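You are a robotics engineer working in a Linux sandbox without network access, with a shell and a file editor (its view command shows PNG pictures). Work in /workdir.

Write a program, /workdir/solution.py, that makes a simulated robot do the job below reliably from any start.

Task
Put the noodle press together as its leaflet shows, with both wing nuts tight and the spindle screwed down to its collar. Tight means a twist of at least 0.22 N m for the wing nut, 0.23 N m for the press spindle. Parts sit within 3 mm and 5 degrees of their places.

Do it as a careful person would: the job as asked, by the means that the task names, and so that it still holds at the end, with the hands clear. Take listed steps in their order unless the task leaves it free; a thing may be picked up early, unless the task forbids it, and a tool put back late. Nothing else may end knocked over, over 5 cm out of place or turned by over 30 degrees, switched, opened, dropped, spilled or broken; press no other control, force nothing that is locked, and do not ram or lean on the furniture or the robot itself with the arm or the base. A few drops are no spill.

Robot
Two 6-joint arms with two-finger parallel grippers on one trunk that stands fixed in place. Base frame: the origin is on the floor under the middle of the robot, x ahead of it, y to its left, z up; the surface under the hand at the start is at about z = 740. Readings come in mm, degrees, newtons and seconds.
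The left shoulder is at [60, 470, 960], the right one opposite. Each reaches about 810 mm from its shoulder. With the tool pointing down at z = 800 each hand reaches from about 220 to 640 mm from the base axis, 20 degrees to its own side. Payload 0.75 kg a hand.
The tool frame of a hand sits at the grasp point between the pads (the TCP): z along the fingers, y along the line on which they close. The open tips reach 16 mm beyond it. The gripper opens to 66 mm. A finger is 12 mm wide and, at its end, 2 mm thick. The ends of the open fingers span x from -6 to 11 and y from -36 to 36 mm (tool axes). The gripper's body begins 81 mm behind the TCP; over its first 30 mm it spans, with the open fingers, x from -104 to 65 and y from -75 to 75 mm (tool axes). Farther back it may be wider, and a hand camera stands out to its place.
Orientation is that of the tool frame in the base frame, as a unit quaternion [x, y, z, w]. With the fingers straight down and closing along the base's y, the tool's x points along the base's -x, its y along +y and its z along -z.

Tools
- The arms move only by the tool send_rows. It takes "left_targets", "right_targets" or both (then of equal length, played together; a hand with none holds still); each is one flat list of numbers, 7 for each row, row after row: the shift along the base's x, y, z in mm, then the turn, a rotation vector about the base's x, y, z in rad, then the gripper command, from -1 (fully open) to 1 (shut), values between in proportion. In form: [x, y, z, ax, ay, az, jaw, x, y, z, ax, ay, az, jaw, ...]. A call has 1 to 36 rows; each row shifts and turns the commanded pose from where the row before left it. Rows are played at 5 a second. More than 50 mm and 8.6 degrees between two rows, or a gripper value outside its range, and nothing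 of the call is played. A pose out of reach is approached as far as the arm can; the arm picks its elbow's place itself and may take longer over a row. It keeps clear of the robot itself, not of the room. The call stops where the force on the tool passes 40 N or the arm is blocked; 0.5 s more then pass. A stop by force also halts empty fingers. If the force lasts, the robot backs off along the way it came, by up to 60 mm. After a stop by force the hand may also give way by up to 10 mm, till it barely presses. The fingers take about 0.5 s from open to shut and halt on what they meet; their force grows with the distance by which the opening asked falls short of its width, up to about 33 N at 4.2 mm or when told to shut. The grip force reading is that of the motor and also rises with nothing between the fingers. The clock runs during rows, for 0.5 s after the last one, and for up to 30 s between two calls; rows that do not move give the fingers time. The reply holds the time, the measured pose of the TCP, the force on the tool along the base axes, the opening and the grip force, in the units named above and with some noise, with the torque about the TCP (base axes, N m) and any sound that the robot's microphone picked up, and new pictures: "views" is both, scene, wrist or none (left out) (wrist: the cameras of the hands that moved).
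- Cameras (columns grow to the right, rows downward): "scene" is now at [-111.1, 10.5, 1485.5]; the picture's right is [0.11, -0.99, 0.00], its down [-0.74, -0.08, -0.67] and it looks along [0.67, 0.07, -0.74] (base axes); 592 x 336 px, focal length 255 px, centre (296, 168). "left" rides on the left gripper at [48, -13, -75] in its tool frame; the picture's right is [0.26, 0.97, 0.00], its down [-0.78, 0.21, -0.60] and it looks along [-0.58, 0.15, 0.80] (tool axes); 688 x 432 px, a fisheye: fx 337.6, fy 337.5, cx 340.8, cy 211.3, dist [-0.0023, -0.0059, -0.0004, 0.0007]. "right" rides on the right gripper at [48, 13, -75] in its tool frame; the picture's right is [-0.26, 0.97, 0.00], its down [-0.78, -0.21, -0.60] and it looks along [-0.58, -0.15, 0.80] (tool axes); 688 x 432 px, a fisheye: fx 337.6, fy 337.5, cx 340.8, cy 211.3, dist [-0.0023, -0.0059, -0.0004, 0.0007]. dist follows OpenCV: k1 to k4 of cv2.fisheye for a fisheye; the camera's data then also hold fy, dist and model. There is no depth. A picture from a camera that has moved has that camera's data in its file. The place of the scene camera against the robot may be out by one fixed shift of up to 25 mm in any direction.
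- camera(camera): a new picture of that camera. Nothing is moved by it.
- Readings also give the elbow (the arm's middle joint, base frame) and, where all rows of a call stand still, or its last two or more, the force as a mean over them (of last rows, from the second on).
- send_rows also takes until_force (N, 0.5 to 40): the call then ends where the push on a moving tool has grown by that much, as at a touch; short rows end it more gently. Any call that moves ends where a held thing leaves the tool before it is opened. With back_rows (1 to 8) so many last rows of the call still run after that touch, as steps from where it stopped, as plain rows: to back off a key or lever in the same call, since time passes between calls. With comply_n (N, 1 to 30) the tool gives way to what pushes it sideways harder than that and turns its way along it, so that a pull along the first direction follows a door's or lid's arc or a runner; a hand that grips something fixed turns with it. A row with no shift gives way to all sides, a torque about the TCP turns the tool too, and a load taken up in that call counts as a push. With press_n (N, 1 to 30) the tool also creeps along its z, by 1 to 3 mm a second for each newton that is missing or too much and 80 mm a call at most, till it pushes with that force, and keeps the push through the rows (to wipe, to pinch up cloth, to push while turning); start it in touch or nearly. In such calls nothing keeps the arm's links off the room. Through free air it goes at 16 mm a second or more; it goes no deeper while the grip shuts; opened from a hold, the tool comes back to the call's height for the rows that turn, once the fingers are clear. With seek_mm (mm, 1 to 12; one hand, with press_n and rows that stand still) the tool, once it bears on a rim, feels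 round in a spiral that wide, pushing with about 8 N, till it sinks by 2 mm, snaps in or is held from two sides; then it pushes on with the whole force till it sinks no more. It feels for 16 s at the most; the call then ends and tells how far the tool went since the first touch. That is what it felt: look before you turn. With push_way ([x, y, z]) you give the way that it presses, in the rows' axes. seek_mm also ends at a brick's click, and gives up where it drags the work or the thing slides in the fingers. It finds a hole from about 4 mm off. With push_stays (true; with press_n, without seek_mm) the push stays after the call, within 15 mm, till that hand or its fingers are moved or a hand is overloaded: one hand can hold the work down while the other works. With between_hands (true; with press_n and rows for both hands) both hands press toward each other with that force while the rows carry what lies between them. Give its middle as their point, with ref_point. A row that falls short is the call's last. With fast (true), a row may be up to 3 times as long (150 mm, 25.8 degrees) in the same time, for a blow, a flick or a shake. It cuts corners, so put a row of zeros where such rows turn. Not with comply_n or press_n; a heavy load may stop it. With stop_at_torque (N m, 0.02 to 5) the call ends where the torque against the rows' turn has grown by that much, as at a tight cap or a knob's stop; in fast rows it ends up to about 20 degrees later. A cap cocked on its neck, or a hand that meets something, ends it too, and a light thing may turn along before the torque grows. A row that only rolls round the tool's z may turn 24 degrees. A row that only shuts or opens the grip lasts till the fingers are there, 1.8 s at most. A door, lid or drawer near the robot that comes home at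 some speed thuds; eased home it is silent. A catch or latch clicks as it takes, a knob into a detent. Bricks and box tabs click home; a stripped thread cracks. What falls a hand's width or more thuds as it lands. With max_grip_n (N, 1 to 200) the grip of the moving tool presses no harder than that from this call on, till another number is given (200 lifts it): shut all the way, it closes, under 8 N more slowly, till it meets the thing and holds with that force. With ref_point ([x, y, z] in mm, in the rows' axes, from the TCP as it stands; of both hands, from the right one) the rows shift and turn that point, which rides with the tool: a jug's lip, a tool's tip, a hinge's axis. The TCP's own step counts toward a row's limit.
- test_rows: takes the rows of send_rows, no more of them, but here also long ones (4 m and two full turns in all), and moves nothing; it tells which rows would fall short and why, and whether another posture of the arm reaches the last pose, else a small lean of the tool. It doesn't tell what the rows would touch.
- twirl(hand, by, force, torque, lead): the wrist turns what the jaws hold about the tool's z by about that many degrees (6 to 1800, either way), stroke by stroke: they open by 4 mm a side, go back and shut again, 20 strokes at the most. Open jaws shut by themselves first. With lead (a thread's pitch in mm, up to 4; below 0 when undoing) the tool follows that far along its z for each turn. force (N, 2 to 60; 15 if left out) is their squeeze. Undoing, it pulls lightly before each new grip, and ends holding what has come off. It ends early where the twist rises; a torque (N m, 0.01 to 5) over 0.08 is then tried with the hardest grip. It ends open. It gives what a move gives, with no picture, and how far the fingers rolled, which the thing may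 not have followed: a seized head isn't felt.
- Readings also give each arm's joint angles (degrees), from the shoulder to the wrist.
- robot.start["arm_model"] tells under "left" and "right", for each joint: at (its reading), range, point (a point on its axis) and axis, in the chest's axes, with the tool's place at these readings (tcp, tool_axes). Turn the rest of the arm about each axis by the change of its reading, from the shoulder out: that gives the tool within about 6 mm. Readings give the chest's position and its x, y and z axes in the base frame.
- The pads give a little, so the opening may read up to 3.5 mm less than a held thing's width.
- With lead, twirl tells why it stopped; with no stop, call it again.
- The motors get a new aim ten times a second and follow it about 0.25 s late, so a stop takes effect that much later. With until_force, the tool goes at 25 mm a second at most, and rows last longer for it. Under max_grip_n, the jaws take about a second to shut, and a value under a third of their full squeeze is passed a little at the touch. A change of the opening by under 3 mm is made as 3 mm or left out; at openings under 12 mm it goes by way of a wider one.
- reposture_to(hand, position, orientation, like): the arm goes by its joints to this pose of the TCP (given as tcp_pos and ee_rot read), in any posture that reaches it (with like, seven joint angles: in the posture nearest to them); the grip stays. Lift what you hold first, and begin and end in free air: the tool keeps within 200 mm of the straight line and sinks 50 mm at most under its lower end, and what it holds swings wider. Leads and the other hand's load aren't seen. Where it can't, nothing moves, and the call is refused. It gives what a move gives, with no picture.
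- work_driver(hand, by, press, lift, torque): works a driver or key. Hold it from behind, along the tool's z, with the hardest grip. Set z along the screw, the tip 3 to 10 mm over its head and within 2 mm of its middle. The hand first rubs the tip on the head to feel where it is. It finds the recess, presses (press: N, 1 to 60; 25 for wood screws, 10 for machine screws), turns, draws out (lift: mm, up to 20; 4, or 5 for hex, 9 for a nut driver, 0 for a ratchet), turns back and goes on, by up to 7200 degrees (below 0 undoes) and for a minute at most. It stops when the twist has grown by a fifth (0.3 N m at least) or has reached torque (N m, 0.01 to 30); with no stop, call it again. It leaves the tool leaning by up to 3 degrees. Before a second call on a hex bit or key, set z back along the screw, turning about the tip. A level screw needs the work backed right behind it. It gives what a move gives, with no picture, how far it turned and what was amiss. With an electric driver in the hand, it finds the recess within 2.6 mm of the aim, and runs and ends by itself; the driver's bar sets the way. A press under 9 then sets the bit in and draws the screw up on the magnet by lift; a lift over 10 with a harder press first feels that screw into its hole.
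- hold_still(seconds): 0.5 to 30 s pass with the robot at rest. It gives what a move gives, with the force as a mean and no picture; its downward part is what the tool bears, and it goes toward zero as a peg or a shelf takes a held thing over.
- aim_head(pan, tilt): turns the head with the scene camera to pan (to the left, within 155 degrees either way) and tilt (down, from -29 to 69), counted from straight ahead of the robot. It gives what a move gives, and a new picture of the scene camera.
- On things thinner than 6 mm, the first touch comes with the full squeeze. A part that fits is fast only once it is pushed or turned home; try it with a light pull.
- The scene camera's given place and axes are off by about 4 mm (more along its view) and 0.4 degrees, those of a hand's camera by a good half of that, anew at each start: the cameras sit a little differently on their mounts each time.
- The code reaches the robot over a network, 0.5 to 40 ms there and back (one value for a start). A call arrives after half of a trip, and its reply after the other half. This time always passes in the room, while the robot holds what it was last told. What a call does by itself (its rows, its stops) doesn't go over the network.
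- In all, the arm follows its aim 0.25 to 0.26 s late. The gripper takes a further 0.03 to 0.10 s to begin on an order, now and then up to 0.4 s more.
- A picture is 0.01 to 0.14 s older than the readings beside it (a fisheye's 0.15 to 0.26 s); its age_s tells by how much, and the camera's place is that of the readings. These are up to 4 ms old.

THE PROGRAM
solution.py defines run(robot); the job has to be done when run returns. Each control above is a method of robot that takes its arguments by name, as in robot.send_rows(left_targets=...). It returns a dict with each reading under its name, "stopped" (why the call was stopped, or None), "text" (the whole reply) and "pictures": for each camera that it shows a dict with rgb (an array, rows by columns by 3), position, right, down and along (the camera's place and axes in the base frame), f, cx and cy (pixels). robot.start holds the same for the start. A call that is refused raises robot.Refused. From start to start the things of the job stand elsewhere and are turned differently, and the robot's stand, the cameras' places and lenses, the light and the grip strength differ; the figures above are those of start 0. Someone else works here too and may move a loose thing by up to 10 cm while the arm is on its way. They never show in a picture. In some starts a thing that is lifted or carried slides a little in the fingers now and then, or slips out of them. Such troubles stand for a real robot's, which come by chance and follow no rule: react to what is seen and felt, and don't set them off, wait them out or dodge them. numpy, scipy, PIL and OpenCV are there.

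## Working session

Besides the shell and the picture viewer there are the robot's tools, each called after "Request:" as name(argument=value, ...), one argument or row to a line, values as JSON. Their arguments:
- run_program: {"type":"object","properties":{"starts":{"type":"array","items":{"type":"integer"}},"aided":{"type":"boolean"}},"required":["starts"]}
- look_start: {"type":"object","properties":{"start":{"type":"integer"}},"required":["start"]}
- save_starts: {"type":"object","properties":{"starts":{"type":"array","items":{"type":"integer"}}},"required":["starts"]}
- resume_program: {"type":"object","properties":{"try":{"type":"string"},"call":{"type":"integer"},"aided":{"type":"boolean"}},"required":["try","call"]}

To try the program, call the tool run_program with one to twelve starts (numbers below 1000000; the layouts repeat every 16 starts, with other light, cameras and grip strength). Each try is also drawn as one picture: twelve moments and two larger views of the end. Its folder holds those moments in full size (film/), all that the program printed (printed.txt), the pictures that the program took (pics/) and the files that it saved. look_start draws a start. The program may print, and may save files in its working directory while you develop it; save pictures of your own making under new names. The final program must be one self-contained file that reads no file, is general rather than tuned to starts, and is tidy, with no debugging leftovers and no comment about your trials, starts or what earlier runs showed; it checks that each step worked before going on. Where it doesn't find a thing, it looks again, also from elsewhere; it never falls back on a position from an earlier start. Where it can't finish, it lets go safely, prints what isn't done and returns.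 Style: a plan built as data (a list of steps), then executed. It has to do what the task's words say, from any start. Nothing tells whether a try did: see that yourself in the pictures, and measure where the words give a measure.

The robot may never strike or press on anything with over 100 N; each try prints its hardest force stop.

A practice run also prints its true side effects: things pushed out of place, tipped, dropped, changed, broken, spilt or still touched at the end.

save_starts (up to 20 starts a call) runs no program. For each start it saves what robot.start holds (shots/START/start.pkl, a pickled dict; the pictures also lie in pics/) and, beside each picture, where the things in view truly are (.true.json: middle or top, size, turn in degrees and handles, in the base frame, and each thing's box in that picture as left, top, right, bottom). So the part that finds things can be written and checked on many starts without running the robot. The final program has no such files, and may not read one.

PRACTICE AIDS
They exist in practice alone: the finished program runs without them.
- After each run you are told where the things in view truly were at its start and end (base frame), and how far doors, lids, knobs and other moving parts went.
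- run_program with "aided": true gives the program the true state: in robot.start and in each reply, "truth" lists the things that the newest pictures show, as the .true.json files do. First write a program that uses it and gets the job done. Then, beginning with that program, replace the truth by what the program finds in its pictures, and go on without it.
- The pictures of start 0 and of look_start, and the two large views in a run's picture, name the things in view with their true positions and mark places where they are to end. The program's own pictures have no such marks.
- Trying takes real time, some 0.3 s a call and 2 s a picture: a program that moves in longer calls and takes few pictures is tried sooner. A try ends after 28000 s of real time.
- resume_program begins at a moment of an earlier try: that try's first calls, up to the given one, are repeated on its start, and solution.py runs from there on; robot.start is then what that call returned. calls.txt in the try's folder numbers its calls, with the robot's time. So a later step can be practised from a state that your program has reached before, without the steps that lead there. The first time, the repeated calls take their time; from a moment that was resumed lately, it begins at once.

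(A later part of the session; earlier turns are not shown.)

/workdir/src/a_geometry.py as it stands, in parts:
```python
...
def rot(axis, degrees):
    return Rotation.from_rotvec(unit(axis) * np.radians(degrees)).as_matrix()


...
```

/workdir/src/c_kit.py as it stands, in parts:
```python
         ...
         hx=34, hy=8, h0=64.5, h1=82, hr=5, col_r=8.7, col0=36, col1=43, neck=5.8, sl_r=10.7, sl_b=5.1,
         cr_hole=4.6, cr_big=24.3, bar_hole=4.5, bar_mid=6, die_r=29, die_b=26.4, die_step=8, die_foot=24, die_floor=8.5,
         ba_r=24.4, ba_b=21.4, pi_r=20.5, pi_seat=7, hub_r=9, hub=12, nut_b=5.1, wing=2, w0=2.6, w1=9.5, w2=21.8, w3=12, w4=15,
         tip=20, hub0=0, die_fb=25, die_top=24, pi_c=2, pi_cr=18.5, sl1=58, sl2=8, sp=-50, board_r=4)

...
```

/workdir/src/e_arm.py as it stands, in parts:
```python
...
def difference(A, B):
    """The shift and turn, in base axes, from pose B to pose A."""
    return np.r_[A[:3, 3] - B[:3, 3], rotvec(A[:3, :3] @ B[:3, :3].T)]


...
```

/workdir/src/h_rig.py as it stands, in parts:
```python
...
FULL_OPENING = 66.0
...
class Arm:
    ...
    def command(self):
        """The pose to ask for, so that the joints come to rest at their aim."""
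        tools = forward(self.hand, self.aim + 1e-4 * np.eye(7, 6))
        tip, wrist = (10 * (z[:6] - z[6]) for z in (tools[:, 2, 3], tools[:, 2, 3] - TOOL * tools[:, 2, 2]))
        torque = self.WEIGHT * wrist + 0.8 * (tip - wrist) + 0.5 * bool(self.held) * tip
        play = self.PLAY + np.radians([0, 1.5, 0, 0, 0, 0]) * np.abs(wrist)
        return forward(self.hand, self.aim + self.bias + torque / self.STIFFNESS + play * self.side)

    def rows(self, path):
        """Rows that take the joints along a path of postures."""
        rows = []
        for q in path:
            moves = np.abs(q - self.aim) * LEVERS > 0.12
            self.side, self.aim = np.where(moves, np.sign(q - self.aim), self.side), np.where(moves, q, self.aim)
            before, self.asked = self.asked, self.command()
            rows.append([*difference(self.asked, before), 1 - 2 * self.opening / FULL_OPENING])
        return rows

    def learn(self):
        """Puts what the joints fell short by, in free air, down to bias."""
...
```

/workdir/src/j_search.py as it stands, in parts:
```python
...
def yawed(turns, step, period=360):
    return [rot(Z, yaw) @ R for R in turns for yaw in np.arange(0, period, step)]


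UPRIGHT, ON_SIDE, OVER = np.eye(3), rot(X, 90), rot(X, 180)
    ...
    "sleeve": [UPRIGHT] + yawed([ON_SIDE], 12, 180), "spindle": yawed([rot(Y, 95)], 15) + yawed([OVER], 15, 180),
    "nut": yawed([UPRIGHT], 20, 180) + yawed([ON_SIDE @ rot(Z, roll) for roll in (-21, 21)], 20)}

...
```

```bash
cd /workdir && cat src/k_steps.py exp/harness.py exp/e17.py exp/e20.py
```

```text
# ------------------------------------------------------- looking with a hand
def rest_posture(hand):
    return np.radians([-10 if hand == "left" else 10, -25, 115, 0, 80, 0])


def park(rig, hand):
    if np.linalg.norm((rig.arms[hand].q - rest_posture(hand)) * LEVERS) > 60:
        rig.travel(hand, rest_posture(hand))


def go(rig, hand, tool, onward=(), speed=40.0):
    """Takes a hand to a pose. First the other arm makes way, if it is near that pose or the onward ones."""
    postures = rig.belief.joints(hand, np.array([tool, *onward]))
    if rig.clearance(hand, bodies=rig.arm_bodies(other(hand)))(postures).min() < ROOMY:
        park(rig, other(hand))
    try:
        rig.travel(hand, postures[0], speed)
    except Blocked:
        park(rig, other(hand))
        rig.travel(hand, postures[0], speed)


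def vantage(rig, hand, point, elevation, distance, across=None, but=()):
    """A posture in which a hand's camera has a free view of a point, and of as much of the base as it can.

    If it can be, the view is across a given direction.
    """
    arm = rig.arms[hand]
    grid = np.meshgrid(np.arange(0, 360, 20), np.minimum(elevation + np.array([-10, 0, 12, 25]), 88),
                       distance * np.array([1, 1.25, 1.6, 2.1]), [18, 36, 54], np.arange(0, 360, 30))
    azimuth, up, far, aim, roll = (g.ravel() for g in grid)
    R = Rotation.from_euler("ZYZ", np.c_[azimuth, -90 - up, roll], degrees=True).as_matrix()
    eyes = point - far[:, None] * R[:, :, 2]
    tools = np.tile(np.eye(4), (len(R), 1, 1))
    tools[:, :3, :3] = R @ turns(1, np.radians(aim))
    tools[:, :3, 3] = eyes - tools[:, :3, :3] @ arm.mounts[0][:3, 3]
    q = rig.belief.joints(hand, tools)
    cost = strain(q) + 2 * np.log(far / distance) + ((up - elevation) / 25) ** 2 + np.linalg.norm((q - arm.q) * LEVERS, axis=1) / 1500
    if across is not None:
        cost += 2.5 * (unit(R[:, :2, 2]) @ unit(across[:2])) ** 2
    order = np.argsort(cost)[:min(1500, np.isfinite(cost).sum())]
    order = order[rig.clearance(hand, FULL_OPENING)(q[order]) > ROOMY - 1]
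    if not len(order):
        raise Setback("no place to look from")
    for shape, T in rig.arm_bodies(other(hand)) + rig.keep_out + rig.bodies(but=["base", "board", *but]):
        for offset in 8 * np.vstack([np.eye(3)[:2], -np.eye(3)[:2]]):
            depth = shape.cast(apply(inv(T), point + offset), unit(eyes[order] - point) @ T[:3, :3], 2.0)[0]
            cost[order] += 0.6 * (depth < far[order])
    marks = apply(rig.where("base"), [(x, y, 18) for x in (-60, 60) for y in (-105, 0, 105)] + [(0, y, z) for y in (-70, 70) for z in (70, 200)])
    marks = np.vstack([point + 15 * np.vstack([np.eye(3), -np.eye(3)]), marks])
    shown = arm.sees(np.einsum("nkj,nji->nki", marks - tools[order, None, :3, 3], tools[order, :3, :3]))
    cost[order] -= 0.3 * shown[:, :6].sum(1) + 0.12 * shown[:, 6:].sum(1)
    return q[order[cost[order].argmin()]]


def look_from(rig, hand, posture, *names):
    rig.arms[hand].opening = FULL_OPENING
    rig.travel(hand, posture)
    return rig.look(hand, *names)


# ---------------------------------------------------- taking and setting down
class Lost(Setback):
    """A part isn't where it was believed to be."""


def resting_spread(name, mm, degrees):
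    """How far off a part that rests on the bench may be."""
    return spread_of((mm, mm, 0.4), (0.4, 0.4, degrees))


def refind(rig, hand, name):
    if not rig.look(hand, "board", name).found[name]:
        raise Lost("the %s is not where it was" % name)


def headroom(name, part, tool):
    """How far a tool has to rise for its fingertips to be over the part."""
    return apply(part, shape_of(name).corners)[:, 2].max() - apply(tool, PAD)[2] + 15


def take(rig, plan):
    name, hand, arm = plan.name, plan.hand, rig.arms[plan.hand]
    held = inv(rig.where(name)) @ plan.start @ plan.grasp["tool"]

    def target(rise):
        return shifted(rig.where(name) @ held, rise * Z)

    above, lift = headroom(name, rig.where(name), target(0)), lift_for(rig, name)
    arm.opening = plan.grasp["opening"]
    go(rig, hand, target(above + 30), [target(0)])
    rig.belief.loosen(name, "pose", resting_spread(name, 3, 6))
    refind(rig, hand, name)
    rig.glide(hand, target(above + 2))
    refind(rig, hand, name)
    rig.settle(hand, target(above - 3), 1.5, 4)
    rig.glide(hand, target(1), 6.0, touching=True)
    if np.linalg.norm(rig.tool(hand)[:3, 3] - target(0)[:3, 3]) > 2:
        rig.glide(hand, target(8), 6.0)
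        rig.settle(hand, target(0.5), 1.0, 2)
    rig.fingers(hand, 0)
    if not -5 < arm.width - plan.grasp["width"] < 5 or arm.width < 1:
        rig.fingers(hand, plan.grasp["opening"])
        rig.glide(hand, target(above + 30))
        raise Lost("the fingers missed the " + name)
    grip = inv(rig.tool(hand)) @ rig.where(name) @ held @ inv(plan.grasp["tool"])
    off = untwist(pose(-PAD) @ grip @ plan.grasp["tool"] @ pose(PAD)) * [1, 0, 1, 0, 1, 0]
    arm.held, arm.held_width = name, arm.width
    rig.belief.put(name, hand, pose(PAD) @ twist(off) @ pose(-PAD) @ inv(plan.grasp["tool"]), spread_of((1.5, 0.4, 1.5), (2, 4, 2)), PAD)
    arm.relax()
    rig.glide(hand, shifted(rig.tool(hand), (lift + 5) * Z), 10.0)


def check_grip(rig, hand, *names):
    """Looks at the part in a hand, which may have slid in the fingers."""
    arm = rig.arms[hand]
    name = arm.held
    rig.belief.loosen(name, "pose", spread_of((1, 0.1, 1), (0.5, 2, 0.5)))
    view = rig.look(hand, name, *names)
    if arm.width > max(arm.held_width - 8, 1):
        if view.found[name]:
            return
        rig.belief.loosen(name, "pose", spread_of((6, 1, 6), (4, 14, 4)))
        if rig.see(view, name):
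            return
    raise Lost("the %s has slipped" % name)


def let_go(rig, plan, carrier, T, spread):
    """Opens the fingers and lifts them off the part, which is then believed to be at T on the carrier."""
    hand, arm = plan.hand, rig.arms[plan.hand]
    above = headroom(plan.name, rig.where(plan.name), rig.tool(hand))
    rig.fingers(hand, min(plan.grasp["width"] + 12, plan.grasp["opening"]))
    arm.held = None
    rig.belief.put(plan.name, carrier, T, spread)
    arm.relax()
    rig.glide(hand, shifted(rig.tool(hand), (max(above, plan.retreat) + 10) * Z), 10.0)


def set_down(rig, plan):
    """Puts the held part down at its stop-over."""
    name, hand = plan.name, plan.hand
    tool = plan.end @ plan.grasp["tool"]
    go(rig, hand, shifted(tool, 40 * Z), [tool], 30.0)
    check_grip(rig, hand, "board")
    level = plan.end @ inv(rig.grip(hand))
    if np.isfinite(strain(rig.belief.joints(hand, level))) and angle_between(level[:3, 2], tool[:3, 2]) < 10:
        tool = level
    tool = shifted(tool, (rig.where("board")[2, 3] - lowest(name, tool @ rig.grip(hand))) * Z)
    rig.glide(hand, shifted(tool, 8 * Z), 10.0)
    rig.glide(hand, shifted(tool, -3 * Z), 3.0, touching=True)
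    let_go(rig, plan, None, plan.end, resting_spread(name, 4, 8))


def lowest(name, T):
    return apply(T, shape_of(name).corners)[:, 2].min()


# -------------------------------------------------------------------- fitting
LEDGE = 194.0  # where the rods widen, under their threads
SUPPORTS = {"die": "cradle", "barrel": "die", "piston": "barrel", "spindle": "bar"}


class Fitting:
    """Brings a held part to its seat."""

    def __init__(self, rig, plan):
        self.rig, self.plan, self.name, self.hand = rig, plan, plan.name, plan.hand
        self.how = HANDLING[kind_of(plan.name)]
        self.support = SUPPORTS.get(kind_of(plan.name), "base")
        self.end = inv(rig.where("base")) @ plan.end
        self.onlooker = other(plan.hand)

    def seat(self, x=None):
        """The seat, centred on what bears the part."""
        base = self.rig.where("base", x)
        off = apply(inv(base) @ self.rig.where(self.support, x), shape_of(self.support).centre) * [1, 1, 0]
        return base @ shifted(self.end, off)

    def target(self, rise):
        return shifted(self.seat(), rise * Z) @ inv(self.rig.grip(self.hand))

    def offset(self, x=None):
        return inv(self.seat(x)) @ self.rig.where(self.name, x)

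    def rise(self):
        return self.offset()[2, 3]

    def seen(self):
        return [self.name] + [self.support] * (self.support != "base")

    def doubt(self):
        """How unsure it is how the part lies over its seat: in mm, and in which direction."""
        covariance = self.rig.belief.doubt(self.offset)
        sizes, axes = np.linalg.eigh(covariance[:2, :2] + np.diag([covariance[5, 5] * self.how.span ** 2, 0]))
        return np.sqrt(sizes[1]), self.rig.where(self.name)[:3, :2] @ axes[:, 1]

    def survey(self, least, most):
        """Has the other hand look at part and seat, each time across the direction that is least sure."""
        for count in range(most):
            size, direction = self.doubt()
            if count >= least and size < 0.5:
                break
            point = self.seat()[:3, 3] + (self.how.entry + 6) * Z
            posture = vantage(self.rig, self.onlooker, point, self.how.elevation, 130 + self.how.span / 2, direction, self.seen())
            look_from(self.rig, self.onlooker, posture, *self.seen())

    def line_up(self):
        for _ in range(3):
            self.rig.settle(self.hand, self.target(self.how.entry + 5), 0.8, 4)
            self.rig.look(self.onlooker, *self.seen())
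            off = self.offset()
            if np.hypot(*off[:2, 3]) + abs(rotvec(off)[2]) * self.how.span < 1.1:
                break

    def enter(self, feeling):
        """Tries to start the part into its seat, straight or by feeling round for it. True if it went in."""
        rig, hand = self.rig, self.hand
        if feeling:
            rig.send(hand, rig.arms[hand].rows([rig.arms[hand].aim] * 2), press_n=2, seek_mm=4, push_way=[0, 0, -1])
        else:
            rig.glide(hand, self.target(self.how.entry - 10), 3.0, touching=True)
        return self.rise() < self.how.entry - 4.5

    def lower(self):
        """Slides the part down to where it is let go: in short steps, so that a catch isn't forced but stirred free."""
        rig, hand, fall, catches = self.rig, self.hand, self.plan.fall, 0
        ledge = LEDGE - self.end[2, 3] if self.support == "base" else -np.inf
        enough = fall + (6 if fall else 2.5)
        while self.rise() > enough:
            near_ledge = -8 < self.rise() - ledge < 10
            rise = max(self.rise() - (6 if near_ledge else 18), fall - 3, ledge - 4 if self.rise() > ledge + 2 else -np.inf)
            rig.glide(hand, self.target(rise), 5.0, touching=True)
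            if self.rise() > max(rise + (2.5 if near_ledge or rise < 0 else 6), enough):
                catches += 1
                if catches > 8:
                    return False
                rig.stir(hand, 3, min(1 + catches, 4))
        return True

    def run(self):
        rig, hand, hover = self.rig, self.hand, self.how.entry + 18
        go(rig, hand, self.target(hover), [self.target(self.plan.fall)], 30.0)
        check_grip(rig, hand, *self.seen()[1:])
        for attempt in range(5):
            self.survey(1, 3)
            self.line_up()
            if self.enter(feeling=attempt % 2 == 1):
                break
            rig.glide(hand, self.target(hover), 8.0)
            self.jolted()
            check_grip(rig, hand, *self.seen()[1:])
        else:
            raise Setback("the %s won't go in" % self.name)
        self.lower()
        self.jolted()
        let_go(rig, self.plan, "base", inv(rig.where("base")) @ self.seat(), self.how.play)

    def jolted(self):
        """The press stands loose, so a push may have shifted it."""
        self.rig.belief.loosen("base", "pose", spread_of((0.7, 0.7, 0), (0, 0, 0.3)))


# ---- development harness
import pickle, time, os, traceback
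_print=print
def print(*a,**k):
    with open('log.txt','a') as f: _print(*a,file=f)
def say(*a): print(*a); _print(*a)
np.set_printoptions(precision=2, suppress=True, linewidth=200)
NAMES={'press base':'base','noodle press board':'board','drying stand':'stand','press spindle':'spindle','spacer sleeve':'sleeve','cradle plate':'cradle','cross bar':'bar','noodle die':'die','press barrel':'barrel','piston':'piston','wing nut':'nut'}
def truth_things(things):
    out={}; multi={'sleeve':[],'nut':[]}
    for t in things:
        n=NAMES.get(t['name'])
        if not n: continue
        yaw=t['yaw']+90*(n in('base','board','stand','cradle','bar','spindle')); h=t['size'][2]
        T=pose(t['centre'],rot(Z,yaw)@rot(X,t['tilt']))@pose((0,0,-h/2 if n!='board' else 6))
        if t['tilt']==0 and n!='board': T[2,3]=t['foot_top_z'][0]
        if n in multi: multi[n].append(T)
        else: out[n]=(KIT[n],T)
    for n,L in multi.items():
        for side,T in zip(('left','right'),sorted(L,key=lambda T:-T[1,3])): out[n+' '+side]=(KIT[n],T)
    return out
DEV=dict(n=0,log=[])
_call=Rig.call
def call(self,name,**a):
    r=_call(self,name,**a); DEV['n']+=1
    DEV['log'].append((DEV['n'],name,a,{k:(v if k!='pictures' else {c:{x:y for x,y in p.items() if x!='rgb'} for c,p in v.items()}) for k,v in r.items()}))
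    if r['stopped'] or 'out of reach' in r['text']: print(' #%d'%DEV['n'],name,'STOPPED',r['stopped'],[l for l in r['text'].split('\n') if 'reach' in l])
    snd=[l for l in r['text'].split('\n') if 'sound' in l or 'heard' in l]
    if snd: print(' #%d'%DEV['n'],snd)
    return r
Rig.call=call
def overlay(rig,view,tag=''):
    im=cv2.resize(np.clip(view.rgb,0,255).astype('uint8')[...,::-1],None,fx=2,fy=2,interpolation=cv2.INTER_CUBIC)
    e=Edges(view,rig.bodies())
    if len(e):
        off,q=e.match(1.5)
        for p,o,qq in zip(e.uv,off,q): cv2.circle(im,tuple(int(x) for x in np.rint((p+0.5)*2-0.5)),1,(0,255,0) if qq*np.exp(-o*o/2)>0.3 else (255,0,255),-1)
    cv2.imwrite('ov%03d%s.jpg'%(DEV['n'],tag),im if view.owner=='scene' else im[::-1,::-1],[1,88])
def fs(f): return 'none' if f is None else '%.2f/%.0f z%.1f'%(f.share,f.support,np.linalg.norm(f.z))
def ps(T,ref=None):
    if ref is not None: T=inv(ref)@T
    return '%s %s'%(T[:3,3].round(1),np.degrees(rotvec(T)).round(1))
def truth_of(rig,name):
    return [(t['centre'],t['yaw'],t['tilt']) for t in rig.reply.get('truth',[]) if NAMES.get(t['name'])==kind_of(name)]
_look=Rig.look
def look(self,camera,*names):
    v=_look(self,camera,*names); s=' #%d look %s'%(DEV['n'],camera)
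    for n,f in v.tried.items():
        s+=' | %s %s%s'%(n,fs(f),'' if v.found[n] else ' NO')
        if n not in('base','board'): s+=' mid %s %s'%(apply(self.where(n),shape_of(n).centre).round(1),near_truth(self,n))
    print(s); overlay(self,v); return v
Rig.look=look
def near_truth(rig,n):
    c=apply(rig.where(n),shape_of(n).centre); L=sorted(truth_of(rig,n),key=lambda t:np.linalg.norm(c-t[0]))
    return 'T%s y%.0f t%.0f'%(np.array(L[0][0]).astype(int),L[0][1],L[0][2]) if L else ''
_settle=Rig.settle
def settle(self,hand,goal,within=1.2,tries=5,back=Z):
    errs=[]
    for _ in range(tries+1):
        d=difference(goal,self.tool(hand)); errs.append('%.1f|%.0f'%(np.linalg.norm(d[:3]-(d[:3]@back)*back),-d[:3]@back))
        if _==tries: ok=False; break
        ok=_settle(self,hand,goal,within,1,back)
        if ok: break
    print('    settle',' '.join(errs)); return ok
Rig.settle=settle
def checkpoint(rig,tag,**extra):
    st={k:v for k,v in rig.__dict__.items() if k not in('robot','reply','keep_out','arms','belief')}
    pickle.dump(dict(st=st,arms={h:{k:v for k,v in a.__dict__.items() if k!='lens'} for h,a in rig.arms.items()},belief=rig.belief.__dict__,n=DEV['n'],extra=extra),open('cp_%s.pkl'%tag,'wb'))
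    print('CHECKPOINT',tag,'call',DEV['n'])
def restore(robot,path):
    c=pickle.load(open('/workdir/runs/'+path,'rb')); now=robot.start; robot.start=pickle.load(open('/workdir/shots/%d/start.pkl'%(int(path.split('start')[1].split('/')[0])%16),'rb')); rig=Rig(robot); robot.start=rig.reply=now; rig.__dict__.update(c['st'])
    for h,d in c['arms'].items(): rig.arms[h].__dict__.update(d)
    for h,a in rig.arms.items():
        q=read_joints(h,robot.start)
        if np.abs(q-a.q).max()>0.02: a.q=a.aim=q; print('resynced',h)
    rig.belief.__dict__.update(c['belief']); DEV['n']=c['n']; rig.keep_out=keep_out_zones(rig.where('board'))
    return rig,c['extra']
def fill(rig,things):
    base=things['base'][1]; things['stand']=(None,base@pose((70,-255,0))); things['board']=(None,base); rig.keep_out=keep_out_zones(base)
    for n,(_,T) in things.items(): rig.belief.put(n,None,T,spread_of(0.01,0.001) if n in('base','board') else spread_of((1,1,0.4),(0.3,0.3,1)))
def truth_rig(robot):
    rig=Rig(robot); fill(rig,truth_things(robot.start['truth']))
    for h in HANDS:
        v=rig.picture(h,robot.start); g=rig.gauge(v); print(h,'gauge',fs(g),fs(rig.see(v,'base')),fs(rig.see(v,'board'))); overlay(rig,v,h)
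    return rig
def run(robot):
    t=time.time()
    try: main(robot)
    except Exception: print(traceback.format_exc()); say(traceback.format_exc()[-250:])
    pickle.dump(DEV['log'],open('log.pkl','wb')); say('real time %.0f s, calls %d'%(time.time()-t,DEV['n']))
def tell(p):
    G=p.grasp['tool']; a,b=p.start@G,p.end@G; pt=apply(G,PAD)
    return '%s %s %.1f%s pt%s w%.0f take %.0f/%.0f put %.0f/%.0f'%(p.name,p.hand[0],p.cost,' fall%.0f'%p.fall if p.fall is not None else ' VIA%s'%p.end[:3,3].round().astype(int),pt.round().astype(int),p.grasp['width'],angle_between(a[:3,2],-Z),yaw_of(-a[:3,2]),angle_between(b[:3,2],-Z),yaw_of(-b[:3,2]))
def trace(cls,name,after):
    f=getattr(cls,name)
    def g(self,*a,**k):
        r=f(self,*a,**k); print('   ',name,after(self,r,*a,**k)); return r
    setattr(cls,name,g)
trace(Fitting,'enter',lambda s,r,feeling:'%s feel=%s off %s'%(r,feeling,ps(s.offset())))
trace(Fitting,'lower',lambda s,r:ps(s.offset()))
trace(Fitting,'line_up',lambda s,r:'%s doubt %.2f'%(ps(s.offset()),s.doubt()[0]))
def short(s):
    print(s); SHORT.append(s)
SHORT=[]
def assemble(rig,names):
    for name in names:
        for hop in range(3):
            t=time.time(); c0=rig.reply['clock']; plan=plan_carry(rig,name,rig.where('base')@pose(SEATS[name]),free_spots(rig,name)); print('PLAN',tell(plan),'%.0fs'%(time.time()-t))
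            take(rig,plan); print('    width',rig.arms[plan.hand].width)
            if plan.fall is None: set_down(rig,plan); rig.look(plan.hand,'board',name); continue
            Fitting(rig,plan).run(); v=rig.look(plan.hand,name); print('DONE',name,'%.0f s sim %.0f real'%(rig.reply['clock']-c0,time.time()-t)); break
        checkpoint(rig,name.replace(' ','_'))

SHOTS=[]
def keep(rig,view,tag):
    SHOTS.append(dict(tag=tag,owner=view.owner,picture=view.raw,pose=view.pose,truth=rig.reply.get('truth'),arms={h:(rig.belief.links(h,a.q),a.width) for h,a in rig.arms.items()}))
    pickle.dump(SHOTS,open('shots.pkl','wb'))
_vinit=View.__init__
def vinit(self,picture): _vinit(self,picture); self.raw=picture
View.__init__=vinit
def tr(rig):
    h=[h for h in HANDS if rig.arms[h].held]
    if not h: return ''
    n=rig.arms[h[0]].held
    return '%s %s F%s'%(ps(rig.where(n),rig.where('base')),near_truth(rig,n),np.round(rig.reply[h[0]+'_contact_force']))
_lower=Fitting.lower
def lower(self):
    g,s=Rig.glide,Rig.stir
    def glide(r,h,goal,*a,**k):
        x=g(r,h,goal,*a,**k); print('      glide to %.0f'%((inv(r.where('base'))@goal@r.grip(h))[2,3]),tr(r)); return x
    def stir(r,h,*a,**k):
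        s(r,h,*a,**k); print('      stir',a,tr(r))
    Rig.glide,Rig.stir=glide,stir
    try: return _lower(self)
    finally: Rig.glide,Rig.stir=g,s
Fitting.lower=lower
def main(robot):
    rig,ex=restore(robot,'020_start10/cp_hover.pkl'); h=ex['h']; end=ex['end']; arm=rig.arms[h]; name=arm.held
    def target(r,a=0): return rig.where('base')@pose(r*Z)@end@pose(R=rot(Z,a))@inv(rig.grip(h))
    rig.glide(h,target(-5),3,touching=True)
    T=rig.where(name); rig.fingers(h,50); arm.held=None; rig.belief.put(name,None,shifted(T,-3*Z),spread_of((0.5,0.5,2),(2,2,5))); arm.aim=arm.q
    rig.look(h,name)
    rig.glide(h,rig.tool(h)@pose(-35*Z),12)
    c=apply(T,(0,0,0)); out=unit((c-shoulder(h))*[1,1,0])
    def toolfor(tilt,up): return pose(rig.where(name)[:3,3]+up*Z,rot(np.cross(out,Z),tilt)@np.c_[-out,np.cross(Z,out),-Z])@pose(-16.3*Z)
    tilt=15
    q=rig.belief.joints(h,toolfor(tilt,12)); rolls=np.radians(np.arange(-175,5.)); Q=np.tile(q,(len(rolls),1)); Q[:,5]=rolls
    yy=rig.belief.tool(h,Q)[:,:3,1]; r0=rolls[np.abs(yy@rig.where(name)[:3,0]).argmin()]; print('roll',np.degrees(r0))
    q[5]=r0; G=rig.belief.tool(h,q)
    arm.opening=50; rig.travel(h,rig.belief.joints(h,shifted(G,25*Z))); rig.look(h,name)
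    rig.settle(h,shifted(G,3*Z),1.5,3); rig.glide(h,G,3); print('at',ps(rig.tool(h),G))
    def roll(to,step,**k):
        a=arm.aim.copy(); path=[np.r_[a[:5],r] for r in np.linspace(a[5],to,2+int(abs(to-a[5])/np.radians(step)))[1:]]
        return rig.play(h,path,touching=True,**k)
    e=min(r0+np.radians(250),np.radians(165))
    for k in range(4):
        t=time.time(); c0=rig.reply['clock']
        arm.opening=26; rig.play(h,[],still=2); w=arm.width
        ok=roll(e,8.4,stop_at_torque=0.3)
        print(k,ok,'w',w,arm.width,'lag',np.degrees(arm.aim-arm.q).round(1),np.round(rig.reply[h+'_wrist_torque'],2),ps(rig.tool(h),G)[:20])
        if not ok: break
        arm.opening=50; rig.play(h,[],still=1); roll(e-np.radians(225),20); print('   time',time.time()-t,rig.reply['clock']-c0)
        if k%2: rig.belief.loosen(name,'pose',spread_of((0,0,1.5),(0,0,20))); rig.look(h,name)
    checkpoint(rig,'turned',h=h)
def survey(rig):
    for h in HANDS: park(rig,h)
    v=rig.look('scene','board'); keep(rig,v,'scene')
    B=rig.where('base')
    for h,p in (('left',(-20,310)),('left',(-70,100)),('right',(-20,-260)),('right',(60,-60))):
        if h=='right': park(rig,'left')
        v=look_from(rig,h,vantage(rig,h,apply(B,(*p,0)),80,330),'board'); keep(rig,v,'survey')
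    for n in ('nut right','nut left','die','piston','barrel'):
        c=apply(rig.where(n),shape_of(n).centre); h='left' if c[1]>0 else 'right'; park(rig,other(h)); across=None
        if n in('die','piston','barrel') and abs(rig.where(n)[2,2])>0.99: continue
        for k in range(2):
            v=look_from(rig,h,vantage(rig,h,c,60,150,across,[n]),'board'); keep(rig,v,n); across=c-v.pose[:3,3]
    checkpoint(rig,'surveyed')
def main(robot):
    rig=truth_rig(robot); survey(rig)
    assemble(rig,['cradle','sleeve left','sleeve right','bar'])
```

```bash
cd /workdir && python3 - <<'E'
import re
p='src/c_kit.py'; s=open(p).read()
s=s.replace("die_b=26.4, die_step=8, die_foot=24, die_floor=8.5","die_b=25.4, die_step=8, die_foot=22.5, die_floor=10.5")
s=s.replace("pi_seat=7, hub_r=9, hub=12,","pi_seat=7.75, hub_r=9, hub=12.25,").replace("w0=2.6, w1=9.5, w2=21.8","w0=3.6, w1=9.5, w2=22")
s=s.replace("tip=20, hub0=0,","tip=19.75, hub0=0.5,").replace("pi_c=2, pi_cr=18.5","pi_c=1.75, pi_cr=19.75")
open(p,'w').write(s)
p='src/j_search.py'; s=open(p).read()
s=s.replace('yawed([ON_SIDE @ rot(Z, roll) for roll in (-21, 21)], 20)','yawed([ON_SIDE], 20)')
open(p,'w').write(s)
p='src/j_layout.py'; s=open(p).read()
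s=s.replace('89.5','91.5')
open(p,'w').write(s)
p='src/h_rig.py'; s=open(p).read()
s=s.replace('''            before, self.asked = self.asked, self.command()
            rows.append([*difference(self.asked, before), 1 - 2 * self.opening / FULL_OPENING])
''','''            before, self.asked = self.asked, self.command()
            step = difference(self.asked, before)
            parts = 1 + int(max(np.linalg.norm(step[:3]) / 49.5, np.degrees(np.linalg.norm(step[3:])) / 8.55))
            rows += [[*step / parts, 1 - 2 * self.opening / FULL_OPENING]] * parts
''')
open(p,'w').write(s)
E
cat dshots.py t2.py t3.py tdet.py dev.py; cat runs/028_start9/log.txt | tail -40; ls runs/028_start9
```

```text
import pickle,glob,time
exec(''.join(open(f).read() for f in sorted(glob.glob('/workdir/src/*.py'))))
np.set_printoptions(precision=1,suppress=True,linewidth=200)
H=open('/workdir/exp/harness.py').read(); exec(H[H.index('NAMES='):H.index('DEV=')])
def load(run):
    out=[]
    for s in pickle.load(open('/workdir/runs/%s/shots.pkl'%run,'rb')):
        v=View(s['picture']); v.pose=s['pose']; v.owner=s['owner']; v.tag=s['tag']; v.truth=s['truth']; v.blockers=[]
        for h,((fore,tool),w) in s['arms'].items():
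            upper=pose(shoulder(h),align(Z,fore[:3,3]-shoulder(h)))
            v.blockers+=[(sh,T,2.5) for sh,T in hand_bodies(tool,w)+[(LINK,fore),(LINK,upper)] if h!=v.owner or sh in FINGERS.values()]
        out.append(v)
    return out
def drawn(v,bodies,sc=1,box=None):
    im=cv2.resize(np.clip(v.rgb,0,255).astype('uint8')[...,::-1],None,fx=sc,fy=sc,interpolation=cv2.INTER_CUBIC)
    if bodies:
        e=Edges(v,bodies,step=3.0/max(sc/1.5,1))
        for p in e.uv: cv2.circle(im,tuple(int(x) for x in np.rint((p+0.5)*sc-0.5)),0 if sc<2 else 1,(0,255,0),-1)
    if box is not None:
        u,r=box; im=cv2.getRectSubPix(im,(int(2*r*sc),)*2,tuple(map(float,(u+0.5)*sc)))
    return im if v.owner=='scene' else im[::-1,::-1].copy()
def sheet(ims,cols,path='/workdir/pics/a.png'):
    Hh,W=max(i.shape[0] for i in ims),max(i.shape[1] for i in ims); ims=[np.pad(i,((0,Hh-i.shape[0]),(0,W-i.shape[1]),(0,0))) for i in ims]
    while len(ims)%cols: ims.append(0*ims[0])
    cv2.imwrite(path,np.vstack([np.hstack(ims[i:i+cols]) for i in range(0,len(ims),cols)]))
def truths(V):
    tt={}; nuts=[]
    for v in V:
        tt.update({k:x for k,x in truth_things(v.truth).items() if not k.startswith('nut')})
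        for t in v.truth:
            if t['name']=='wing nut':
                nuts=[n for n in nuts if np.linalg.norm(np.array(t['centre'])-n['centre'])>15]+[t]
    B=tt['base'][1]
    def floor(p):
        q=np.abs(apply(inv(B),p)); return np.where((q[:,0]<170)&(q[:,1]<370),752.,np.where((q[:,0]<230)&(q[:,1]<480),740.,np.nan))
    return tt,nuts,B,floor
import json
def run_views(run):
    """(call, view with the read pose, reply) for each picture of a run"""
    L=pickle.load(open('/workdir/runs/%s/log.pkl'%run,'rb')); files=[f for f in sorted(glob.glob('/workdir/runs/%s/pics/*.png'%run)) if '/000_' not in f]; metas=[json.load(open(f[:-3]+'json')) for f in files]; out=[]
    for n,nm,a,r in L:
        for h,p in r.get('pictures',{}).items():
            k=min(range(len(files)),key=lambda k:np.abs(np.array(metas[k]['position'])-p['position']).sum())
            v=View(dict(p,rgb=cv2.imread(files[k])[...,::-1])); v.owner=h; v.truth=r.get('truth',[])
            v.blockers=[(sh,T,4) for sh,T in hand_bodies(pose(r[h+'_tcp_pos'],Rotation.from_quat(r[h+'_ee_rot']).as_matrix()),r[h+'_gripper_width'])[1:]] if h!='scene' else []
            out.append((n,v,r))
    return out
exec(open('/workdir/dshots.py').read())
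sets={'die':[],'piston':[],'nut':[]}
for n,v,r in run_views('026_start4'):
    for name,calls in (('die',(39,41,53,56,59,63,76,80)),('piston',(90,92))):
        if n in calls and name in truth_things(v.truth):
            T=truth_things(v.truth)[name][1]; f=fit_near([v],KIT[name],T,spread_of(14,3),[],5); print(n,name,'%.2f %.0f'%(f.share,f.expected))
            if f.share>0.3: sets[name].append(([v.raw] if 0 else [v],f.pose,None))
for st,k,name,T in pickle.load(open('close.pkl','rb')):
    V=load('028_start'+st); tt,nuts,B,floor=truths(V); c=apply(T,KIT[name].centre)
    z=min(nuts,key=lambda t:np.linalg.norm(t['centre']-c))['centre'][2] if name=='nut' else None
    sets[name].append((V[k:k+2],T,z))
ims=[]
for name in ('die','piston'):
    for vs,T,_ in sets[name]:
        v=vs[0]; sh=KIT[name]; c=apply(T,sh.centre); r=(sh.radius+4)*337/np.linalg.norm(v.pose[:3,3]-c); ims.append(drawn(v,[(sh,T)],140/r,(v.project(c),r)))
sheet(ims,5)
def total(name,DD,update=False):
    sh=make_kit(DD)[name]; t=0; dz=[]
    for i,(vs,T,z) in enumerate(sets[name]):
        f=Fit(vs,[(sh,T)],pose(apply(T,sh.centre)),spread_of(2,2)).refine((2,1.5,1.2)); t+=f.share
        if z: dz.append(apply(f.pose,(0,0,11))[2]-z)
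        if update: sets[name][i]=(vs,f.pose,z)
    return t/len(sets[name]),np.mean(dz) if dz else 0
for name,keys in (('die',['die_b','die_floor','die_foot','die_step']),('piston',['pi_c','pi_cr','pi_seat']),('nut',['hub_r','hub','hub0','nut_b','wing','w0','w1','w2','w3','w4','tip'])):
    for step in (1.0,0.5,0.25):
        best=total(name,D,True)[0]
        for k in keys:
            for d in (step,-step):
                for _ in range(4):
                    s,dz=total(name,dict(D,**{k:D[k]+d}))
                    if s<=best+0.001: break
                    D[k]+=d; best=total(name,D,True)[0]
        print(name,total(name,D),{k:round(D[k],2) for k in keys},flush=True)
exec(open('/workdir/dshots.py').read())
sets={'die':[],'piston':[],'nut':[]}
for n,v,r in run_views('026_start4'):
    for name,calls in (('die',(39,41,53,56,59,63,76,80)),('piston',(90,92))):
        if n in calls and name in truth_things(v.truth):
            T=truth_things(v.truth)[name][1]; f=fit_near([v],KIT[name],T,spread_of(14,3),[],5); print(n,name,'%.2f %.0f'%(f.share,f.expected))
            if f.share>0.3: sets[name].append(([v.raw] if 0 else [v],f.pose,None))
for st,k,name,T in pickle.load(open('close.pkl','rb')):
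    V=load('028_start'+st); tt,nuts,B,floor=truths(V); c=apply(T,KIT[name].centre)
    z=min(nuts,key=lambda t:np.linalg.norm(t['centre']-c))['centre'][2] if name=='nut' else None
    sets[name].append((V[k:k+2],T,z))

o=Shape(); o.drum(22.5,0,8,GREY,rings=(True,False)); o.drum(29,8,24,GREY)
RR,ZZ=np.arange(20,31,0.25),np.arange(-1,26,0.5); heat=np.zeros((len(ZZ),len(RR))); cnt=heat.copy()+1e-6; ims=[]
for i,(vs,T,z) in enumerate(sets['die']):
    if i==6: continue
    for v in vs: v.likeness()[...,GREY]=1
    eye=vs[0].pose[:3,3]; c=apply(T,o.centre); T=shifted(T,0.03*(eye-c))
    f=fit_near(vs,o,T,spread_of(2,1.5),[],4); print(i,'%.2f'%f.share,np.linalg.norm(apply(f.pose,o.centre)-eye)/np.linalg.norm(c-eye))
    v=vs[0]; r=(o.radius+2)*337/np.linalg.norm(eye-c); ims.append(drawn(v,[(o,f.pose)],120/r,(v.project(c),r)))
    E=edge_field(v.rgb); a=np.linspace(0,2*np.pi,120,endpoint=False); occ=make_kit(dict(D,die_b=26.5,die_r=28,die_floor=7,die_foot=21,die_top=23))['die']
    for iz,z in enumerate(ZZ):
        for ir,rr in enumerate(RR):
            P=apply(f.pose,np.c_[rr*np.cos(a),rr*np.sin(a),0*a+z]); uv=v.project(P); t=unit(np.roll(uv,-1,0)-np.roll(uv,1,0)); nx,ny=t[:,1],-t[:,0]
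            g=sample(np.dstack([cv2.Sobel(v.rgb.mean(2),5,1,0),cv2.Sobel(v.rgb.mean(2),5,0,1)]) if 'g' not in v._cache else v._cache['g'],uv[None])[0] if 0 else None
            if 'g' not in v._cache: v._cache['g']=np.dstack([cv2.Sobel(v.rgb.mean(2),5,1,0),cv2.Sobel(v.rgb.mean(2),5,0,1)])
            g=sample(v._cache['g'],uv[None])[0]; heat[iz,ir]+=np.sqrt(np.abs(g[:,0]*nx+g[:,1]*ny)).mean()
h=((heat-heat.min())/np.ptp(heat)*255).astype('uint8')[::-1]; ims.append(cv2.resize(cv2.applyColorMap(h,cv2.COLORMAP_JET),(220,270),interpolation=0)); sheet(ims,5)
from scipy.ndimage import maximum_filter
for iz,ir in zip(*np.nonzero((maximum_filter(heat,5)==heat)&(heat>np.percentile(heat,60)))): print('r',RR[ir],'z',ZZ[iz],round(heat[iz,ir],1))
import sys
exec(open('/workdir/dshots.py').read())
for st in sys.argv[2:]:
    V=load('028_start'+st); tt={}
    for v in V: tt.update({k:x for k,x in truth_things(v.truth).items() if not k.startswith('nut')})
    nuts=[]
    for v in V:
        for t in v.truth:
            if t['name']=='wing nut' and all(np.linalg.norm(np.array(t['centre'])-n)>15 for n in nuts): nuts.append(np.array(t['centre']))
    B=tt['base'][1]; V=V[:5]
    def floor(p):
        q=np.abs(apply(inv(B),p)); return np.where((q[:,0]<170)&(q[:,1]<370),752.,np.where((q[:,0]<230)&(q[:,1]<480),740.,np.nan))
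    others=[(KIT['base'],B)]
    for name in sys.argv[1].split(','):
        t=time.time(); R=hunt(V,name,floor,others); sh=shape_of(name)
        truths=nuts if name=='nut' else [apply(tt[name][1],sh.centre)] if name!='stand' else [apply(B@pose((70,-255,0)),sh.centre)]
        d=[min(np.linalg.norm(apply(T,sh.centre)-c) for c in truths) for _,_,T in R]
        bad=[(round(m),round(s,2),apply(T,sh.centre).astype(int).tolist()) for (m,s,T),x in zip(R,d) if x>20][:1]
        print(st,name,'%.0fs'%(time.time()-t),'best %.0f %.2f d=%.1f'%(R[0][0],R[0][1],d[0]) if R else None,'hits',sum(x<8 for x in d),'false',bad,flush=True)
        if R: others.append((sh,R[0][2]))
        if name=='stand': others+=[tt[k] for k in tt if k.startswith(('sleeve','spindle'))]
# dev helpers: load all src modules into one namespace
import glob,pickle,json,sys,os,time
def load(upto='zz'):
    g={}
    for f in sorted(glob.glob('/workdir/src/*.py')):
        if os.path.basename(f)[:len(upto)]<=upto: exec(compile(open(f).read(),f,'exec'),g)
    g['np'].set_printoptions(precision=2,suppress=True,linewidth=180)
    return g
    line_up [  0.2   1.  125.3] [ 0.2  0.2 -0.1] doubt 0.72
    enter True feel=False off [  0.2  -0.8 111.3] [-0.1 -0.  -0.2]
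      glide to 194 [  0.9 -69.5 194.2] [ -0.1  -0.1 134.8] T[ 458 -130  992] y74 t0 F[10.  9.  3.]
      glide to 188 [  1.  -69.5 187.2] [  0.1  -0.5 135.3] T[ 458 -130  984] y75 t1 F[9. 8. 3.]
      glide to 181 [  0.6 -69.6 181.2] [  0.1  -0.5 135.3] T[ 458 -130  979] y75 t1 F[6. 6. 2.]
      glide to 163 [  1.1 -69.3 163. ] [  0.2  -0.6 135. ] T[ 458 -130  960] y74 t1 F[8. 8. 2.]
      glide to 145 [  0.7 -69.3 143.3] [  0.3  -0.4 135. ] T[ 458 -130  941] y74 t1 F[2. 1. 2.]
      glide to 125 [  0.3 -69.4 123.1] [  0.7   0.  134.9] T[ 457 -130  921] y74 t1 F[0. 2. 2.]
      glide to 105 [  0.3 -70.  104.2] [  0.5  -0.2 134.9] T[ 457 -130  902] y74 t1 F[1. 1. 3.]
      glide to 86 [  0.9 -69.4  88.2] [  0.4  -0.4 134.7] T[ 457 -130  886] y74 t1 F[-0.  2. 12.]
    lower [ 0.  -1.1 -0.8] [-0.2 -0.4 -0.3]
 #119 look right | base 0.64/77 z0.9 | sleeve right 0.59/44 z1.6 mid [ 455.7 -129.9  885.9] T[ 456 -130  886] y74 t0
DONE sleeve right 68 s sim 75 real
CHECKPOINT sleeve_right call 119
PLAN bar l 0.7 fall0 pt[ 0 15 12] w32 take 50/90 put 50/90 0s
 #122 look left | base 0.47/94 z0.6 | board 0.55/19 z0.4 NO | bar 0.76/145 z1.9 mid [431.2 191.6 759.5] T[432 190 760] y-90 t0
 #124 look left | base 0.50/83 z0.4 | board 0.58/13 z0.2 NO | bar 0.78/217 z1.7 mid [431.2 191.  759.3] T[432 190 760] y-90 t0
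    settle 1.1|5 2.1|-1 0.4|1
    width 31.9
 #133 look left | base 0.00/0 z0.0 NO | bar 0.59/175 z0.2 mid [455.7 -56.4 986.4] T[456 -57 988] y-90 t0
 #135 look right | base 0.68/113 z0.6 | bar 0.58/165 z1.0 mid [456.  -56.6 986.6] T[456 -57 988] y-90 t0
 #137 look right | base 0.64/103 z0.4 | bar 0.60/168 z0.5 mid [456.1 -56.6 986.6] T[456 -57 988] y-90 t0
 #139 look right | base 0.65/109 z0.9 | bar 0.74/207 z1.1 mid [456.1 -56.6 986.6] T[456 -57 988] y-90 t0
    settle 3.2|12 0.9|-2 0.7|1
 #142 look right | base 0.66/111 z0.5 | bar 0.80/217 z0.9 mid [456.6 -60.8 976.5] T[456 -61 978] y-90 t1
    settle 0.9|1 1.1|-2 0.5|-3 1.2|1 0.4|5
 #147 look right | base 0.67/113 z0.3 | bar 0.70/190 z0.9 mid [457.2 -60.1 979.6] T[457 -60 981] y-90 t1
    settle 0.7|5 0.8|-4 1.2|4 1.4|-6 1.7|4
 #152 look right | base 0.67/112 z0.3 | bar 0.73/196 z0.8 mid [457.4 -61.5 979.1] T[457 -62 980] y-90 t1
    line_up [ 1.2 -1.7 40.1] [-0.5 -0.5  0.3] doubt 1.09
    enter True feel=False off [-0.3 -0.2 20.5] [0.2 0.  0. ]
      glide to 193 [  0.6  -1.  195.6] [-0.1 -0.2 -0.1] T[457 -61 957] y-90 t0 F[ 0. -1. -2.]
      glide to 190 [ -0.1  -0.3 191.3] [-0.2 -0.  -0.1] T[456 -60 952] y-90 t0 F[ 3. -2. -1.]
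      glide to 185 [  0.    0.1 185.9] [ 0.  -0.1 -0.2] T[456 -60 947] y-90 t0 F[-3.  2. -3.]
      glide to 176 [  0.2  -0.5 178. ] [-0.1 -0.2 -0.3] T[456 -61 939] y-90 t0 F[ 1. -2. -2.]
    lower [ 0.2 -0.5 -1. ] [-0.1 -0.2 -0.3]
 #160 look left | base 0.41/13 z1.0 NO | bar 0.59/98 z1.1 mid [456.6 -59.7 938.8] T[457 -61 939] y-90 t0
DONE bar 97 s sim 108 real
CHECKPOINT bar call 160
real time 448 s, calls 160
calls.txt
cp_bar.pkl
cp_cradle.pkl
cp_sleeve_left.pkl
cp_sleeve_right.pkl
cp_surveyed.pkl
film
film.png
log.pkl
log.txt
ov000left.jpg
ov000right.jpg
ov002.jpg
ov004.jpg
ov007.jpg
ov010.jpg
ov012.jpg
ov015.jpg
ov017.jpg
ov021.jpg
ov023.jpg
ov026.jpg
ov028.jpg
ov035.jpg
ov037.jpg
ov040.jpg
ov042.jpg
ov046.jpg
ov048.jpg
ov055.jpg
ov059.jpg
ov061.jpg
ov068.jpg
ov070.jpg
ov074.jpg
ov077.jpg
ov088.jpg
ov090.jpg
ov092.jpg
ov102.jpg
ov104.jpg
ov107.jpg
ov119.jpg
ov122.jpg
ov124.jpg
ov133.jpg
ov135.jpg
ov137.jpg
ov139.jpg
ov142.jpg
ov147.jpg
ov152.jpg
ov160.jpg
pics
printed.txt
shots.pkl
solution.py
```

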